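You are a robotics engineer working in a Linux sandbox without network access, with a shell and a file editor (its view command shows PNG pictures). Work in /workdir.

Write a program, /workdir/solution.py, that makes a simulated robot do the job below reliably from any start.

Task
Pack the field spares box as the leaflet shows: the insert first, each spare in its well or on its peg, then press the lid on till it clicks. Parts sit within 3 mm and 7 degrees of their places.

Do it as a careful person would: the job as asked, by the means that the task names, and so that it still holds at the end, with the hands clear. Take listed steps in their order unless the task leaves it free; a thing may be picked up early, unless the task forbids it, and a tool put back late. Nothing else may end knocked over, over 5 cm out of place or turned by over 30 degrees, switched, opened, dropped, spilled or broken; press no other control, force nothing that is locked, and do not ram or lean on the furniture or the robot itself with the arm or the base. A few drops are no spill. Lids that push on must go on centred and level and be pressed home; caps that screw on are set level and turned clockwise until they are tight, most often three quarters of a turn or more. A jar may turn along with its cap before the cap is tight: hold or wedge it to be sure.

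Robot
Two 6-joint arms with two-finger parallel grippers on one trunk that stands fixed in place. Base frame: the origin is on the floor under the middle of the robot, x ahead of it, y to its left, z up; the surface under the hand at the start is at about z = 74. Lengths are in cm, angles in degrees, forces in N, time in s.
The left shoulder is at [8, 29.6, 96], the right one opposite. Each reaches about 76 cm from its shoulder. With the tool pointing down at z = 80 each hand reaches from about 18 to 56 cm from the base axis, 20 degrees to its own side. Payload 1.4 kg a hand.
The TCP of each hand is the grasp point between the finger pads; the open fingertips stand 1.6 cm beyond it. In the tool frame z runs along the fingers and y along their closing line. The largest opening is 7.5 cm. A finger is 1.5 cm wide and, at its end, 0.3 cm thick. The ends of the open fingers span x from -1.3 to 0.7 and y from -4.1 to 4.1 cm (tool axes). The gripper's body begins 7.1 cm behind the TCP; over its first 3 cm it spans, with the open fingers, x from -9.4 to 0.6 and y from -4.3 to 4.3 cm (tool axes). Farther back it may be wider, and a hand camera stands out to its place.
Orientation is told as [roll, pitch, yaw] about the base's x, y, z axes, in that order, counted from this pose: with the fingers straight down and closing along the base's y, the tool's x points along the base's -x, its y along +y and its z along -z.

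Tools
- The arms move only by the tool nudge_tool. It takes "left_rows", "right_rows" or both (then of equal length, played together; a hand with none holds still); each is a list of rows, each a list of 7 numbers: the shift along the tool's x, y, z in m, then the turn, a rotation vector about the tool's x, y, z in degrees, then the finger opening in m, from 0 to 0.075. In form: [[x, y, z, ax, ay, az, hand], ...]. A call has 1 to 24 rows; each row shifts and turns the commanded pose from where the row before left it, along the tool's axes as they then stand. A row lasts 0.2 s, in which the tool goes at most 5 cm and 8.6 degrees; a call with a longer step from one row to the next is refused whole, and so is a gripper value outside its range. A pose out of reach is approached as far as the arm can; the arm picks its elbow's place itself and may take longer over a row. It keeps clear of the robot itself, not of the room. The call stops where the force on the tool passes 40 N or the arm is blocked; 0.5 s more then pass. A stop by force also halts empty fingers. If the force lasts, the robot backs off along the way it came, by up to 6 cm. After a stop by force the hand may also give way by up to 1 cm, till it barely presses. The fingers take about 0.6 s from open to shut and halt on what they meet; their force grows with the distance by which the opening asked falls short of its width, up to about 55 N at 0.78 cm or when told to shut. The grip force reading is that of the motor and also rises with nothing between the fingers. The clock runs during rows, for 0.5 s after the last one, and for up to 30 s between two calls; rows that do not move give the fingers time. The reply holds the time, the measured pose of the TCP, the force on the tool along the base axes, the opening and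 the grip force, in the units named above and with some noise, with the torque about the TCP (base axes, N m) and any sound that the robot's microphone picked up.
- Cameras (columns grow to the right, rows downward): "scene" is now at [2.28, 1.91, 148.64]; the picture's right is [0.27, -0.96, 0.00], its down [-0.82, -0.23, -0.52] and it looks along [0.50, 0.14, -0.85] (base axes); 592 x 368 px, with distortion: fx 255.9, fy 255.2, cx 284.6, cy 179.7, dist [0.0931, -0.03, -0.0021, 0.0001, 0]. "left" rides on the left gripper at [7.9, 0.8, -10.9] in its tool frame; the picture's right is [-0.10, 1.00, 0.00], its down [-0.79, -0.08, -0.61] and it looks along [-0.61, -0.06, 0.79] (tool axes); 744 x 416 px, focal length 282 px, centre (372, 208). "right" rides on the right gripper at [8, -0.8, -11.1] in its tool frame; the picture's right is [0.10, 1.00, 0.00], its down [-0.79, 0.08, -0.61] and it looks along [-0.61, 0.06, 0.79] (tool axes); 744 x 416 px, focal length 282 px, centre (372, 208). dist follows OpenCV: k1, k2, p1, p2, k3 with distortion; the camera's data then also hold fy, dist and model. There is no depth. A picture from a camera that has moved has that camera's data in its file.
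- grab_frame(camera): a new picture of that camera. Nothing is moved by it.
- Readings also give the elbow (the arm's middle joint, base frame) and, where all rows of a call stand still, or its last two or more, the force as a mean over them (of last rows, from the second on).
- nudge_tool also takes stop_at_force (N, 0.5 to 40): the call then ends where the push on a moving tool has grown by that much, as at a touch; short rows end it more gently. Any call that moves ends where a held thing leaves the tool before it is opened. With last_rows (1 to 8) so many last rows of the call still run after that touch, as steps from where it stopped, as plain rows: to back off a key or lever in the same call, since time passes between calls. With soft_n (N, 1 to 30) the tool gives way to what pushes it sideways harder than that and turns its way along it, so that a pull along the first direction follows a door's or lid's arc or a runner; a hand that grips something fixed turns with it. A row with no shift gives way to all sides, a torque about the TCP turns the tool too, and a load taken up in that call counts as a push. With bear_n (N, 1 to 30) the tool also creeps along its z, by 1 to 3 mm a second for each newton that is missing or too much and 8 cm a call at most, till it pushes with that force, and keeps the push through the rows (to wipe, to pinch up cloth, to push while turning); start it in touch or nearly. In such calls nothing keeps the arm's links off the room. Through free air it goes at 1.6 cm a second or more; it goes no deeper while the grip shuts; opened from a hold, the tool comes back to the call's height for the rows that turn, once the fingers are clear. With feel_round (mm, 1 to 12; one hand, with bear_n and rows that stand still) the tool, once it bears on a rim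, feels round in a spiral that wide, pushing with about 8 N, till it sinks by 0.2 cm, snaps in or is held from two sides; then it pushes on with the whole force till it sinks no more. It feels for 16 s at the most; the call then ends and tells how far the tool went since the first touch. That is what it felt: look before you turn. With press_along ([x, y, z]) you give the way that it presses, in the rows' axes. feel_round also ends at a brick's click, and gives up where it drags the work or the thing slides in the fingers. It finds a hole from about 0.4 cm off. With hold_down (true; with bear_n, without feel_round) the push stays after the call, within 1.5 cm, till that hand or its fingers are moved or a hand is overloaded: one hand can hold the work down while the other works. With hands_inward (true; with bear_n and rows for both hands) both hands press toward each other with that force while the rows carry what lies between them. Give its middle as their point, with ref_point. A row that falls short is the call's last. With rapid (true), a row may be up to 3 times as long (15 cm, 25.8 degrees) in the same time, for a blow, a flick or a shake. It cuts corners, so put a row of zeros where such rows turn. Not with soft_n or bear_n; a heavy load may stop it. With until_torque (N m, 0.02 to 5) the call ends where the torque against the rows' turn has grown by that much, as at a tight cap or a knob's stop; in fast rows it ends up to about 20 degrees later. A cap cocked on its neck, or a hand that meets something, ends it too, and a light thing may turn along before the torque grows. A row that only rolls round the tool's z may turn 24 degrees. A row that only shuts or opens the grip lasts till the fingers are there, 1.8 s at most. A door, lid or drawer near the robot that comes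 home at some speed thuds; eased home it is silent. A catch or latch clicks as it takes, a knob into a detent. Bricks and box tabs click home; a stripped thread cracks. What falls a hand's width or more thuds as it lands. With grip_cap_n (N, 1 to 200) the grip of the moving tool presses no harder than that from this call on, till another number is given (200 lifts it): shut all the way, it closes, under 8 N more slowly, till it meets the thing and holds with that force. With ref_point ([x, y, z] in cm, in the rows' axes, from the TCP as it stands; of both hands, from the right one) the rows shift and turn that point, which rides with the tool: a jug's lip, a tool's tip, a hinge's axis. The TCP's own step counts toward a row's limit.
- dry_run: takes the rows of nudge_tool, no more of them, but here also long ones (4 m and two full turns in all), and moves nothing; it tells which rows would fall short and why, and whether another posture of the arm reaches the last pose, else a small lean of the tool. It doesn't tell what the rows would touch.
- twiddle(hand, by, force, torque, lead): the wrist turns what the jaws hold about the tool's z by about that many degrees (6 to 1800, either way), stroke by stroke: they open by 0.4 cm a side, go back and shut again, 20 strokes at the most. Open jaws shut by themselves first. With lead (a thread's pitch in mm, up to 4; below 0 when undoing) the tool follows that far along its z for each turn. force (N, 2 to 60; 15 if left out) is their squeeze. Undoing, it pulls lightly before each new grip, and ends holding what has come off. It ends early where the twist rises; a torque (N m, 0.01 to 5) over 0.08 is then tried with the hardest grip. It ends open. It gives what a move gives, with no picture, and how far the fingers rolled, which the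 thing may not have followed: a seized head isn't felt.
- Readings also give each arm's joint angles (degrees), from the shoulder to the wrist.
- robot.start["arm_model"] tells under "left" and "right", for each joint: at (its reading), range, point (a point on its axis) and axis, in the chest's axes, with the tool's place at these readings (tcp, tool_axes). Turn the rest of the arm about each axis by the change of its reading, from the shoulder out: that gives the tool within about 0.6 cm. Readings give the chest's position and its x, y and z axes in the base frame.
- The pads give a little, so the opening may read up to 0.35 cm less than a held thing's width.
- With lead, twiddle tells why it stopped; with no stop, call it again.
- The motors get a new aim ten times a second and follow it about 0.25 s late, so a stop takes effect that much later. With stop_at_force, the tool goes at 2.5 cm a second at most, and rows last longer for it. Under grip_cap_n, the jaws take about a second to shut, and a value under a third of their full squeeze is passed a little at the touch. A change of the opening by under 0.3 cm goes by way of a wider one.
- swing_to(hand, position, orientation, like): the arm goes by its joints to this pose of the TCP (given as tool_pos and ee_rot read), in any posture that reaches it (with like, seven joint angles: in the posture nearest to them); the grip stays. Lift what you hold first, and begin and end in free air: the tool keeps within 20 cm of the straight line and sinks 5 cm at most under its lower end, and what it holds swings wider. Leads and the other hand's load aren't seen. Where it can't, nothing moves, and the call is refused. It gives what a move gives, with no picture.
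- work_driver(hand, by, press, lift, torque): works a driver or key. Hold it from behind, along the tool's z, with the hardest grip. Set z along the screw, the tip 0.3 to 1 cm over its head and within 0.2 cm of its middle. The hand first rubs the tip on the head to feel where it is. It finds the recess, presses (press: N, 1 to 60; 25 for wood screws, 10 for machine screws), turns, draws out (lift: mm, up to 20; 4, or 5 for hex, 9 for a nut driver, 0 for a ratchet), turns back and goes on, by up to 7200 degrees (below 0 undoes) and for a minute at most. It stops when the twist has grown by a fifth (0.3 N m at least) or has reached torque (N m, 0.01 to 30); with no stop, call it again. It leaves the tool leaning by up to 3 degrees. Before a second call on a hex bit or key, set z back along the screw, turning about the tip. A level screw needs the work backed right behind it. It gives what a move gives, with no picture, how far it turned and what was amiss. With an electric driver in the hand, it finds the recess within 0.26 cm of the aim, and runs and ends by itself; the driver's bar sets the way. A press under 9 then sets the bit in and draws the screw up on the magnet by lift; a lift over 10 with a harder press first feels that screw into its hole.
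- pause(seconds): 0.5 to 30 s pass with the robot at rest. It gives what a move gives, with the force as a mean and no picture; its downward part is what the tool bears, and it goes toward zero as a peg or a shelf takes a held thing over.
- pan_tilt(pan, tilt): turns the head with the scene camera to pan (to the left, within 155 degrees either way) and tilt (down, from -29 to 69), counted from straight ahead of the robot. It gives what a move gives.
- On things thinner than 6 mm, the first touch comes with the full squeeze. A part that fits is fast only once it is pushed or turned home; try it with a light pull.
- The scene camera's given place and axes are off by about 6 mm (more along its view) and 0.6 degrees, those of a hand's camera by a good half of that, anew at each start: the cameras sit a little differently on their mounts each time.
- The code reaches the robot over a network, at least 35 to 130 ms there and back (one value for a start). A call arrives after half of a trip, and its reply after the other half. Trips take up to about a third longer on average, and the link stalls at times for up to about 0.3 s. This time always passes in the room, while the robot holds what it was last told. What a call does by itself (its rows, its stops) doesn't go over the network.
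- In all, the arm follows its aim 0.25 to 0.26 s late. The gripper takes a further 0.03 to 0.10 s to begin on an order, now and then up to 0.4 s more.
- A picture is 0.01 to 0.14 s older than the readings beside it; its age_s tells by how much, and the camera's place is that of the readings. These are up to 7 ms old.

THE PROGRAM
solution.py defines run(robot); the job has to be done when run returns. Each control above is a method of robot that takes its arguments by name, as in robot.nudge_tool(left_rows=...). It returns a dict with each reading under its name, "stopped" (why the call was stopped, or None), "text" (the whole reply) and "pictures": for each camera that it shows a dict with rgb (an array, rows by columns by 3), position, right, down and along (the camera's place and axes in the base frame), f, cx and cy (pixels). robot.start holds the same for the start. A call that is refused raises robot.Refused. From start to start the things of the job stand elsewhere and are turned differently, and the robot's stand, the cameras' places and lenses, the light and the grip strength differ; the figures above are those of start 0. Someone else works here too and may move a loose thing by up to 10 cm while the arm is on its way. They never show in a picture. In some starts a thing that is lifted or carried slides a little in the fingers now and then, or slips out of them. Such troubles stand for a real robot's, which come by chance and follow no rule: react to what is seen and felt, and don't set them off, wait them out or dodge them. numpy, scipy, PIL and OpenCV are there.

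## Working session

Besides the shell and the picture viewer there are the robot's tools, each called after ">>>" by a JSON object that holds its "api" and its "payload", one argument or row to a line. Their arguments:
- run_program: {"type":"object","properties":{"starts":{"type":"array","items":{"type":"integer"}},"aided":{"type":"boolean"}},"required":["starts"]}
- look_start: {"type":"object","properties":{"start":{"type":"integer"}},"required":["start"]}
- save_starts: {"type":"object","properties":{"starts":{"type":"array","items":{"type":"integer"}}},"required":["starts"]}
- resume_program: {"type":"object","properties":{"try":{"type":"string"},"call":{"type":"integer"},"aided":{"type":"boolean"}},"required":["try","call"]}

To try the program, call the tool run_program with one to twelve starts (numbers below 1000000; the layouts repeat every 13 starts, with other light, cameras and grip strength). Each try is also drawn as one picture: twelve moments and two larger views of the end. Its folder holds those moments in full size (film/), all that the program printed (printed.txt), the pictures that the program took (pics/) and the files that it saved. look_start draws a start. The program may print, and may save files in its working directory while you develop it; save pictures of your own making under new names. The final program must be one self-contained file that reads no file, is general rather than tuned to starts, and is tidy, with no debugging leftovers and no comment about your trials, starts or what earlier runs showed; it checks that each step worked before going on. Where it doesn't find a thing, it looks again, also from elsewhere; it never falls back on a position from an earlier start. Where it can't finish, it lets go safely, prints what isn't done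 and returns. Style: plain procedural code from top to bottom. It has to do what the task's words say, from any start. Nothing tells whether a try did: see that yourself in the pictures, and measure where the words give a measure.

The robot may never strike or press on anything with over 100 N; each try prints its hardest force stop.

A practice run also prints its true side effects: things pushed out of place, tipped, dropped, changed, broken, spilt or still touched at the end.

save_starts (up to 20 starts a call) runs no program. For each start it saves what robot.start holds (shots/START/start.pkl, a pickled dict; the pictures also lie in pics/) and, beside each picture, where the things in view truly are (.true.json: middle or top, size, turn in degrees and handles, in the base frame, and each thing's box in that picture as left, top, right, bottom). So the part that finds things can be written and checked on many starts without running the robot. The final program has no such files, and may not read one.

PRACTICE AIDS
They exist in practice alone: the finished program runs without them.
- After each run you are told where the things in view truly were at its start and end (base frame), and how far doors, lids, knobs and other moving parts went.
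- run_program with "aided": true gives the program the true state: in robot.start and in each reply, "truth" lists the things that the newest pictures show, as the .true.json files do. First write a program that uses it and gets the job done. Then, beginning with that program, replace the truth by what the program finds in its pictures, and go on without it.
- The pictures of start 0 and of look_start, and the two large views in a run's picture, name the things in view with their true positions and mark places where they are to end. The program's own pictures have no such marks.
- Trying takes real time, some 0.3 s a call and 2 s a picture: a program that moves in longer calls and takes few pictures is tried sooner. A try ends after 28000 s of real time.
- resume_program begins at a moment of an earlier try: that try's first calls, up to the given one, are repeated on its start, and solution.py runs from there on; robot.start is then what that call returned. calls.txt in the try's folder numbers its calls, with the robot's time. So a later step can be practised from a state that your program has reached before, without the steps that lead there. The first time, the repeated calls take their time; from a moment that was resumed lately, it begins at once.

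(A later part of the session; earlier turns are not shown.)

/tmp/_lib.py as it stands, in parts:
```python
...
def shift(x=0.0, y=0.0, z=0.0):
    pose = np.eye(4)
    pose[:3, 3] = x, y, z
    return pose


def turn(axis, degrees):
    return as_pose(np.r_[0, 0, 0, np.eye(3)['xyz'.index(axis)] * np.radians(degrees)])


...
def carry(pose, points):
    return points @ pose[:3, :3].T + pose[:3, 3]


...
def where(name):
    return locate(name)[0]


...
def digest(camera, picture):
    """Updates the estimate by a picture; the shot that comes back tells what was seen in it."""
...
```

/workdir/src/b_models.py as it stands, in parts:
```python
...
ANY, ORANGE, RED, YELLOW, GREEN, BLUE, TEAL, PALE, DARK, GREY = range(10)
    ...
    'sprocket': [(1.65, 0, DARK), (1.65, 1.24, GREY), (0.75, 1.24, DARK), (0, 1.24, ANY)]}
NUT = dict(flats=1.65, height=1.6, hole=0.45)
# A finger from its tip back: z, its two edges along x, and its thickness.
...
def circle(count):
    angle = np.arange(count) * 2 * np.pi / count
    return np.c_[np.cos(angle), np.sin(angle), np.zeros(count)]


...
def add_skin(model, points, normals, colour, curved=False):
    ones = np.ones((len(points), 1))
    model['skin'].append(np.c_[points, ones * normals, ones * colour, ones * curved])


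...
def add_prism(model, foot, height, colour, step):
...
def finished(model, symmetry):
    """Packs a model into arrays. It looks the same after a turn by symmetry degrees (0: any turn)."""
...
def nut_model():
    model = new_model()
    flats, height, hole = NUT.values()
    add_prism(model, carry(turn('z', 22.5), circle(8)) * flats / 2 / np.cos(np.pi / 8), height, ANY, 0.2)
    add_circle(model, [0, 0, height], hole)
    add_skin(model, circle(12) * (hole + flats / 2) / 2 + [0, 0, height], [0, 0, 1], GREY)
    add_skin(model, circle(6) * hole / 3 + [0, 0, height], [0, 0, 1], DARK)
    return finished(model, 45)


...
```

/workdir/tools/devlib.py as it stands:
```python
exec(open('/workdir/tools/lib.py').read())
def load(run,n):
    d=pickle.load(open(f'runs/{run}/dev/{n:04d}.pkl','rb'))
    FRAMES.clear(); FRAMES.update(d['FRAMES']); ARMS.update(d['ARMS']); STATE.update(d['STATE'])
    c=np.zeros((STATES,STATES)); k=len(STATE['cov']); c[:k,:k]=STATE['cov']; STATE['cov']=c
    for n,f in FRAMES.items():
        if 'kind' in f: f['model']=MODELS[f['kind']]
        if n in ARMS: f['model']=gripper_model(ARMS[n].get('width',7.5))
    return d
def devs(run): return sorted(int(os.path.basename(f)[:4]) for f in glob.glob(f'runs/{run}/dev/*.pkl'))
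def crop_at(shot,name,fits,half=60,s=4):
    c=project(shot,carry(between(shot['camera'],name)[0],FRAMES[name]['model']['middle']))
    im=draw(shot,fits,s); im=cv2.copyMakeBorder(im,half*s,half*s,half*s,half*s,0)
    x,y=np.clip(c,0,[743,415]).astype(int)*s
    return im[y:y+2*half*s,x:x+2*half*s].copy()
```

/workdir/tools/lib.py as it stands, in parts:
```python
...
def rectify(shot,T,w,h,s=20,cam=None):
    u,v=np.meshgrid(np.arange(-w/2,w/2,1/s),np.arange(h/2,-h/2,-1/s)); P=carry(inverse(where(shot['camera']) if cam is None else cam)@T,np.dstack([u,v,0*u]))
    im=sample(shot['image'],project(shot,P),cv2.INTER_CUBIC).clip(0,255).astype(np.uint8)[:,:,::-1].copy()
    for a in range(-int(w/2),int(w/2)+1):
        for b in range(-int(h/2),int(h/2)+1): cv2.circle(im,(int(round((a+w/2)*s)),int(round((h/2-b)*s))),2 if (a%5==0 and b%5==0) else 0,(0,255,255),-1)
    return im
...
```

```bash
cd /workdir; export OMP_NUM_THREADS=1 OPENBLAS_NUM_THREADS=1; cat > /tmp/a.py <<'E'
exec(open('/workdir/tools/devlib.py').read())
ims=[]
for n,name,z in [(265,'nut 1',1.6),(270,'nut 1',1.6),(272,'nut 1',1.6),(275,'nut 1',1.6),(303,'nut 2',1.6),(306,'nut 2',1.6),(311,'nut 2',1.6),(315,'nut 2',1.6)]:
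    d=load('011_start4',n); shot=digest(d['camera'],d['picture'])
    t=min([t for t in d['truth'] if 'nut' in t['name']],key=lambda t:np.hypot(*(t['centre'][:2]-where(name)[:2,3])))
    T=shift(*where(name)[:3,3])@turn('z',t['yaw'])@shift(z=z)
    shot['image']=255*(shot['image'].clip(0,255)/255)**.5
    ims.append(rectify(shot,T,3.2,3.2,100)[:320,:320]); print(n,t['yaw'],t['size'])
cv2.imwrite('view/a.png',np.vstack([np.hstack(ims[i:i+4]) for i in range(0,len(ims),4)]))
E
python3 /tmp/a.py
```

```text
265 94.0 [1.9, 1.6, 1.6]
270 94.0 [1.9, 1.6, 1.6]
272 94.0 [1.9, 1.6, 1.6]
275 94.0 [1.9, 1.6, 1.6]
303 40.0 [1.9, 1.6, 1.6]
306 40.0 [1.9, 1.6, 1.6]
311 40.0 [1.9, 1.6, 1.6]
315 39.0 [1.9, 1.6, 1.6]
```

View /workdir/view/a.png

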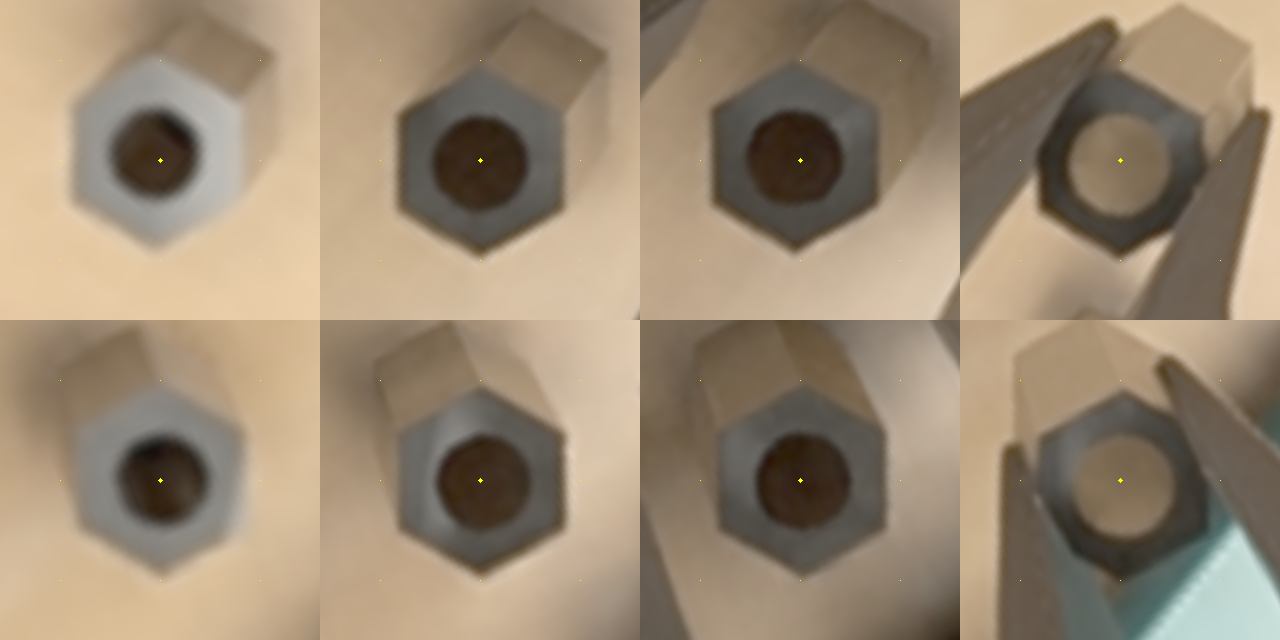

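```bash
cd /workdir; export OMP_NUM_THREADS=1 OPENBLAS_NUM_THREADS=1; python3 - <<'E'
p='src/b_models.py'; s=open(p).read()
s=s.replace("NUT = dict(flats=1.65, height=1.6, hole=0.45)","NUT = dict(flats=1.64, height=1.6, hole=0.48)")
s=s.replace("add_prism(model, carry(turn('z', 22.5), circle(8)) * flats / 2 / np.cos(np.pi / 8), height, ANY, 0.2)","add_prism(model, carry(turn('z', 30), circle(6)) * flats / np.sqrt(3), height, ANY, 0.2)")
s=s.replace("return finished(model, 45)","return finished(model, 60)")
s=s.replace("    add_skin(model, circle(6) * hole / 3 + [0, 0, height], [0, 0, 1], DARK)\n","")
open(p,'w').write(s)
E
cat tools/ba.py | head -80; cat tools/G.json
```

```text
exec(open('/workdir/tools/lib.py').read())
import json
from scipy.spatial import cKDTree
G=dict(box=dict(L=21.,W=12.6,H=5.8,wall=.3,floor=.2),
 insert=dict(L=20.1,W=11.7,top=1.5,peg=2.8,rx=0,ry=-.3,rl=3.3,rw=.9,rt=4.0,**{f'{a}{i}':s[1+j] for i,s in enumerate(SEATS) for j,a in enumerate('xyr')}),
 lid=dict(L=21.,W=12.6,plug=.6,top=.9,hl=5.7,hw=1.1,ht=2.65),
 pot=dict(r0=1.8,r1=1.81,z1=2.3,h=3.2),oil=dict(r=1.3,z1=2.7,r2=1.2,z2=2.9,rc=.9,z3=3.05,h=4.0),reel=dict(r=2.1,rc=2.09,z1=.3,z2=2.7,h=3.0),
 primer=dict(r=1.1,z1=1.3,rb=1.0,z2=2.2,r3=.9,r4=.65,r5=.35,h=3.1),filter=dict(r=.75,rm=.74,z1=.35,z2=2.5,z3=2.95,rn=.24,h=3.7),
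 sprocket=dict(r=1.65,h=1.3,hole=.75),nut=dict(flats=1.6,h=1.6,hole=.42),
 hand=dict(z0=1.6,b0=-.5,f0=.65,t0=.2,z1=-.6,b1=-2.26,t1=.5,b2=-5.3,t2=1.9))
if os.path.exists('tools/G.json'):
    for k,v in json.load(open('tools/G.json')).items(): G[k].update({a:b for a,b in v.items() if a in G[k]})
SIG=dict(box=dict(L=.03,W=.03,H=.03),insert=dict(L=.03,W=.03,rt=.03),lid=dict(L=.03,W=.03),hand=dict(z0=.02,f0=.03))
def build(k,g,opening=7.5):
    if k=='box': BOX.update(length=g['L'],width=g['W'],height=g['H'],wall=g['wall'],floor=g['floor']); return box_model()
    if k=='insert':
        INSERT.update(length=g['L'],width=g['W'],top=g['top'],peg=g['peg'],rib=(g['rx'],g['ry'],g['rl'],g['rw'],g['rt']))
        SEATS[:]=[(s[0],g[f'x{i}'],g[f'y{i}'],g[f'r{i}']) for i,s in enumerate(SEATS)]; return insert_model()
    if k=='lid': LID.update(length=g['L'],width=g['W'],plug=g['plug'],top=g['top'],handle=(0,0,g['hl'],g['hw'],g['ht'])); return lid_model()
    if k=='nut': NUT.update(flats=g['flats'],height=g['h'],hole=g['hole']); return nut_model()
    if k=='hand':
        FINGER[:3]=[(g['z0'],g['b0'],g['f0'],g['t0']),(g['z1'],g['b1'],g['f0'],g['t1']),(-4.4,g['b2'],g['f0'],g['t2'])]; return gripper_model(opening)
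    if k=='pot': p=[(g['r0'],0,PALE),(g['r0'],g['z1'],ANY),(g['r1'],g['z1'],GREEN),(g['r1'],g['h'],GREEN),(0,g['h'],ANY)]
    if k=='oil': p=[(g['r'],0,RED),(g['r'],g['z1'],RED),(g['r2'],g['z2'],RED),(g['rc'],g['z3'],PALE),(g['rc'],g['h'],PALE),(0,g['h'],ANY)]
    if k=='reel': p=[(g['r'],0,BLUE),(g['r'],g['z1'],ANY),(g['rc'],g['z1'],PALE),(g['rc'],g['z2'],ANY),(g['r'],g['z2'],BLUE),(g['r'],g['h'],BLUE),(0,g['h'],ANY)]
    if k=='primer':
        d=g['h']-g['z2']; p=[(g['r'],0,DARK),(g['r'],g['z1'],ANY),(g['rb'],g['z1'],YELLOW),(g['rb'],g['z2'],YELLOW),(g['r3'],g['z2']+.45*d,YELLOW),(g['r4'],g['z2']+.78*d,YELLOW),(g['r5'],g['z2']+.95*d,YELLOW),(0,g['h'],ANY)]
    if k=='filter': p=[(g['r'],0,DARK),(g['r'],g['z1'],ANY),(g['rm'],g['z1'],PALE),(g['rm'],g['z2'],ANY),(g['r'],g['z2'],DARK),(g['r'],g['z3'],GREY),(g['rn'],g['z3'],ANY),(g['rn'],g['h'],ANY),(0,g['h'],ANY)]
    if k=='sprocket': p=[(g['r'],0,DARK),(g['r'],g['h'],GREY),(g['hole'],g['h'],DARK),(0,g['h'],ANY)]
    return turned_model(p)
def pts(m): return np.r_[m['creases'][:,:3],m['skin'][:,:3]]
def derivs(k,opening=7.5):
    P=pts(build(k,G[k],opening)); D=[]
    for a in G[k]:
        for e in (1e-5,-1e-5):
            Q=pts(build(k,dict(G[k],**{a:G[k][a]+e}),opening))
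            if len(Q)==len(P) and np.abs(Q-P).max()<1e-3: D.append((Q-P)/e); break
        else: D.append(P*0); print('no deriv',k,a)
    MODELS[k]=build(k,G[k],opening)
    return cKDTree(P),np.array(D)
names=[(k,a) for k in G for a in G[k]]; NT=len(names); N0=240; STATES=N0+NT+6
EXTRA=os.environ.get('EXTRA','')
if EXTRA:
    _je=joint_errors
    ARM_SPREAD=np.r_[ARM_SPREAD[:10],[.2]*6,[.2]*6,[.5]*6]; ARM_USUAL=np.r_[ARM_USUAL[:10],[0]*18]
    def joint_errors(hand,q,lag): return np.c_[_je(hand,q,lag),-np.diag(lag),np.diag(np.radians(q-[0,40,70,60,90,0]))]
def run_pass(runs,each=None):
    DV={k:derivs(k) for k in G}; HV={}
    th=np.zeros(NT+6); Pth=np.diag([SIG.get(k,{}).get(a,.1)**2 for k,a in names])
    for run in runs:
        L=pickle.load(open(f'runs/{run}/log.pkl','rb')); begin_estimate(L[0][1]); TH=truth_things(L[0][1]['truth'])
        for t,d in L:
            if t=='scene': TH=truth_things(d['truth']); break
        TH={n:v for n,v in TH.items() if v[2]['tilt']<20}
        for n,(k,T,t) in TH.items(): set_frame(n,None,T,sigmas(.04,.01,.03,.4),model=MODELS[k],kind=k)
        STATE['cov'][N0:N0+NT,N0:N0+NT]=Pth; th[NT:]=0; STATE['cov'][N0+NT:,N0+NT:]=np.diag([.01,1,1]*2)**2*float(os.environ.get('LENS',0))
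        big=[n for n in('box','insert','lid') if n in TH]; order=big+[n for n in TH if n not in big]; sur=[]; em=[]
        for i,(tag,d) in enumerate(L[1:]):
            if not d.get('pictures') or tag=='scene': continue
            replay_state(d); cam,pic=list(d['pictures'].items())[0]; shot=prepare(cam,pic); fits={}
            for n in [cam,'ALL']+order:
                if n=='ALL':
                    s=between(shot['camera'],'box')[1]
                    if np.degrees(np.sqrt(np.trace((s@STATE['cov']@s.T)[3:,3:])))>1.2:
                        f=tfit(shot,order)
                        if f and f['edge_match']>.35: learn(f['slope'],f['information']/50,f['pull']/50)
                    continue
                f=fits[n]=tfit(shot,[n])
                if not(f and f['edge_match']>.42 and f['surprise']<60 and f['share']>.3): continue
                k='hand' if n==cam else FRAMES[n]['kind']; tree,D=DV[k]
                if k=='hand':
                    o=d[cam+'_grip_width']
                    if o not in HV: HV[o]=derivs(k,o)
                    tree,D=HV[o]
                idx=tree.query(f['points'])[1]; H=f['slopes']@f['slope']; j0=names.index((k,list(G[k])[0]))
                H[:,N0+j0:N0+j0+len(D)]=np.einsum('knj,nj->nk',D[:,idx],f['slopes'][:,:3])
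                c=N0+NT+3*(cam=='right'); H[:,c]=((f['pixels']-shot['centre'])*f['normals']).sum(1); H[:,c+1:c+3]=f['normals']
                r=f['wanted']-H[:,N0:]@th; w=np.sqrt(f['weights']*(.2 if k=='hand' and tag not in('g','finger') else 1)); H*=w[:,None]; r=r*w
                P=STATE['cov']; use=np.nonzero(np.abs(H).sum(0))[0]; A=H[:,use].T@H[:,use]; b=H[:,use].T@r
                K=P[:,use]@np.linalg.inv(A@P[np.ix_(use,use)]+np.eye(len(use))); dx=K@b; P=P-K@A@P[use]; STATE['cov']=(P+P.T)/2
{"box": {"L": 20.9202, "W": 12.5393, "H": 5.7202, "wall": 0.2757, "floor": 0.1714}, "insert": {"L": 20.1368, "W": 11.7527, "top": 1.3902, "peg": 2.7022, "rx": -0.009, "ry": -0.2866, "rl": 3.2706, "rw": 0.8771, "rt": 3.8903, "x0": 7.1959, "y0": 2.7729, "r0": 1.8332, "x1": -1.8059, "y1": 3.3754, "r1": 1.3339, "x2": -7.0026, "y2": 2.5745, "r2": 2.1394, "x3": -0.4093, "y3": -3.6065, "r3": 1.1361, "x4": -8.0148, "y4": -3.4003, "r4": 0.7767, "x5": -4.6118, "y5": -3.407, "r5": 0.7809, "x6": 4.0054, "y6": -3.3857, "r6": 0.3967, "x7": 7.8071, "y7": -3.3817, "r7": 0.3953, "x8": 2.6055, "y8": 3.4199, "r8": 0.7279}, "lid": {"L": 21.0297, "W": 12.6894, "plug": 0.6741, "top": 0.7631, "hl": 5.7575, "hw": 1.0276, "ht": 2.5152}, "pot": {"r0": 1.8011, "r1": 1.7852, "z1": 2.1833, "h": 3.0729}, "oil": {"r": 1.2537, "z1": 2.6035, "r2": 1.216, "z2": 2.7491, "rc": 0.8791, "z3": 2.9854, "h": 3.8911}, "reel": {"r": 2.0967, "rc": 2.0946, "z1": 0.3151, "z2": 2.7448, "h": 3.0166}, "primer": {"r": 1.0642, "z1": 1.2557, "rb": 0.9857, "z2": 2.2509, "r3": 0.8664, "r4": 0.638, "r5": 0.287, "h": 3.1112}, "filter": {"r": 0.7289, "rm": 0.7335, "z1": 0.3475, "z2": 2.3823, "z3": 2.8372, "rn": 0.2268, "h": 3.613}, "sprocket": {"r": 1.6498, "h": 1.221, "hole": 0.7429}, "nut": {"flats": 1.6514, "h": 1.5605, "hole": 0.4115},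 "hand": {"z0": 1.5066, "b0": -0.4229, "f0": 0.7593, "t0": 0.2424, "z1": -1.0586, "b1": -2.4102, "t1": 0.6744, "b2": -4.7372, "t2": 2.025}}
```

```bash
cd /workdir; export OMP_NUM_THREADS=1 OPENBLAS_NUM_THREADS=1; cat ex7.py | head -40; python3 - <<'E'
import pickle,numpy as np
d=pickle.load(open('runs/011_start4/dev/0102.pkl','rb')); print({k:(v.tolist() if hasattr(v,'tolist') else v) for k,v in d['picture'].items() if k!='rgb'})
L=pickle.load(open('runs/010_start9/log.pkl','rb'))
for t,d in L: print(t,list(d.get('pictures',{})),d.get('left_tool_pos'),d.get('right_tool_pos'),d.get('left_ee_rot'),d.get('right_ee_rot'))
print([t for t in L[1][1]['truth'] if 'primer' in t['name']])
E
```

```text
def run(robot):
    e=Ex(robot)
    e.go('left',[22,48,96],ori(25,5)); e.go('right',[22,-48,96],ori(-25,5))
    e.r=robot.pan_tilt(pan=12,tilt=56)
    e.snap('scene','scene')
    for h,s in (('left',1),('right',-1)):
        for p,yaw,t in (([30,17,95],-10,5),([39,17,94],-10,15),([49,17,93],-10,20),([57,17,91],-10,28),([46,6,92],-55,18),([46,24,92],45,15)):
            e.go(h,[p[0],p[1]*s,p[2]],ori(yaw*s,t),still=1); e.snap(h,'survey')
        e.go(h,[22,48*s,96],ori(25*s,5))
    p,R=np.array([25,48,94.]),ori(25,10)
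    e.r=robot.swing_to(hand='left',position=p.tolist(),orientation=eul(R)); e.cmd['left']=(p,R); print(e.err('left'),e.r['clock'])
    e.go('left',p+[3,0,0],R); print(e.err('left')); e.go('left',p,R); print(e.err('left'),e.r['clock'])
    e.r=robot.swing_to(hand='left',position=p.tolist(),orientation=eul(R)); print(e.err('left'),e.r['clock'])
    dump()
{'position': [40.81, 35.82, 84.93], 'right': [0.9032, -0.4292, -0.0065], 'down': [-0.1492, -0.3281, 0.9327], 'along': [-0.4024, -0.8415, -0.3605], 'f': 281.9, 'cx': 372.0, 'cy': 208.0, 'age_s': 0.031}
start ['scene', 'right', 'left'] [33.85, 20.77, 96.7] [28.79, -41.69, 96.39] [0.1, -0.9, -0.5] [-0.3, 1.8, -0.8]
scene ['scene'] [21.19, 47.24, 95.86] [21.8, -48.21, 95.95] [0.2, -3.3, 25.4] [-0.4, -3.4, -24.8]
survey ['left'] [29.0, 17.49, 94.97] [21.78, -48.2, 95.94] [-0.4, -3.7, -10.6] [-0.4, -3.4, -24.8]
survey ['left'] [37.74, 16.87, 94.04] [21.78, -48.19, 95.93] [-0.8, -13.3, -9.6] [-0.4, -3.4, -24.8]
survey ['left'] [48.02, 16.88, 93.37] [21.76, -48.18, 95.93] [-0.6, -19.1, -9.4] [-0.4, -3.4, -24.8]
survey ['left'] [56.04, 16.83, 91.45] [21.75, -48.18, 95.92] [-0.4, -26.7, -9.7] [-0.4, -3.4, -24.8]
survey ['left'] [46.37, 6.21, 90.56] [21.77, -48.19, 95.96] [0.1, -17.2, -53.8] [-0.4, -3.4, -24.9]
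survey ['left'] [46.51, 23.42, 90.99] [21.75, -48.18, 95.94] [-0.2, -14.3, 43.6] [-0.3, -3.4, -24.9]
survey ['right'] [22.03, 48.1, 95.37] [29.02, -17.42, 94.84] [0.5, -4.4, 25.4] [0.8, -3.7, 10.3]
survey ['right'] [22.04, 48.11, 95.38] [37.74, -16.86, 93.9] [0.5, -4.5, 25.4] [0.8, -13.3, 9.4]
survey ['right'] [22.04, 48.12, 95.4] [47.73, -16.63, 93.1] [0.5, -4.5, 25.4] [0.6, -19.1, 9.4]
survey ['right'] [22.03, 48.12, 95.41] [55.95, -16.65, 91.13] [0.5, -4.5, 25.5] [0.5, -26.9, 9.5]
survey ['right'] [22.03, 48.13, 95.42] [46.16, -6.48, 90.31] [0.5, -4.5, 25.5] [-0.2, -16.3, 53.4]
survey ['right'] [22.01, 48.15, 95.43] [46.53, -23.32, 91.11] [0.5, -4.6, 25.5] [0.4, -14.4, -43.4]
[{'name': 'fuel primer', 'centre': [46.3, -23.4, 75.1], 'size': [2.2, 2.2, 3.1], 'yaw': -139.0, 'tilt': 97, 'foot_top_z': [73.6, 76.5]}]
```

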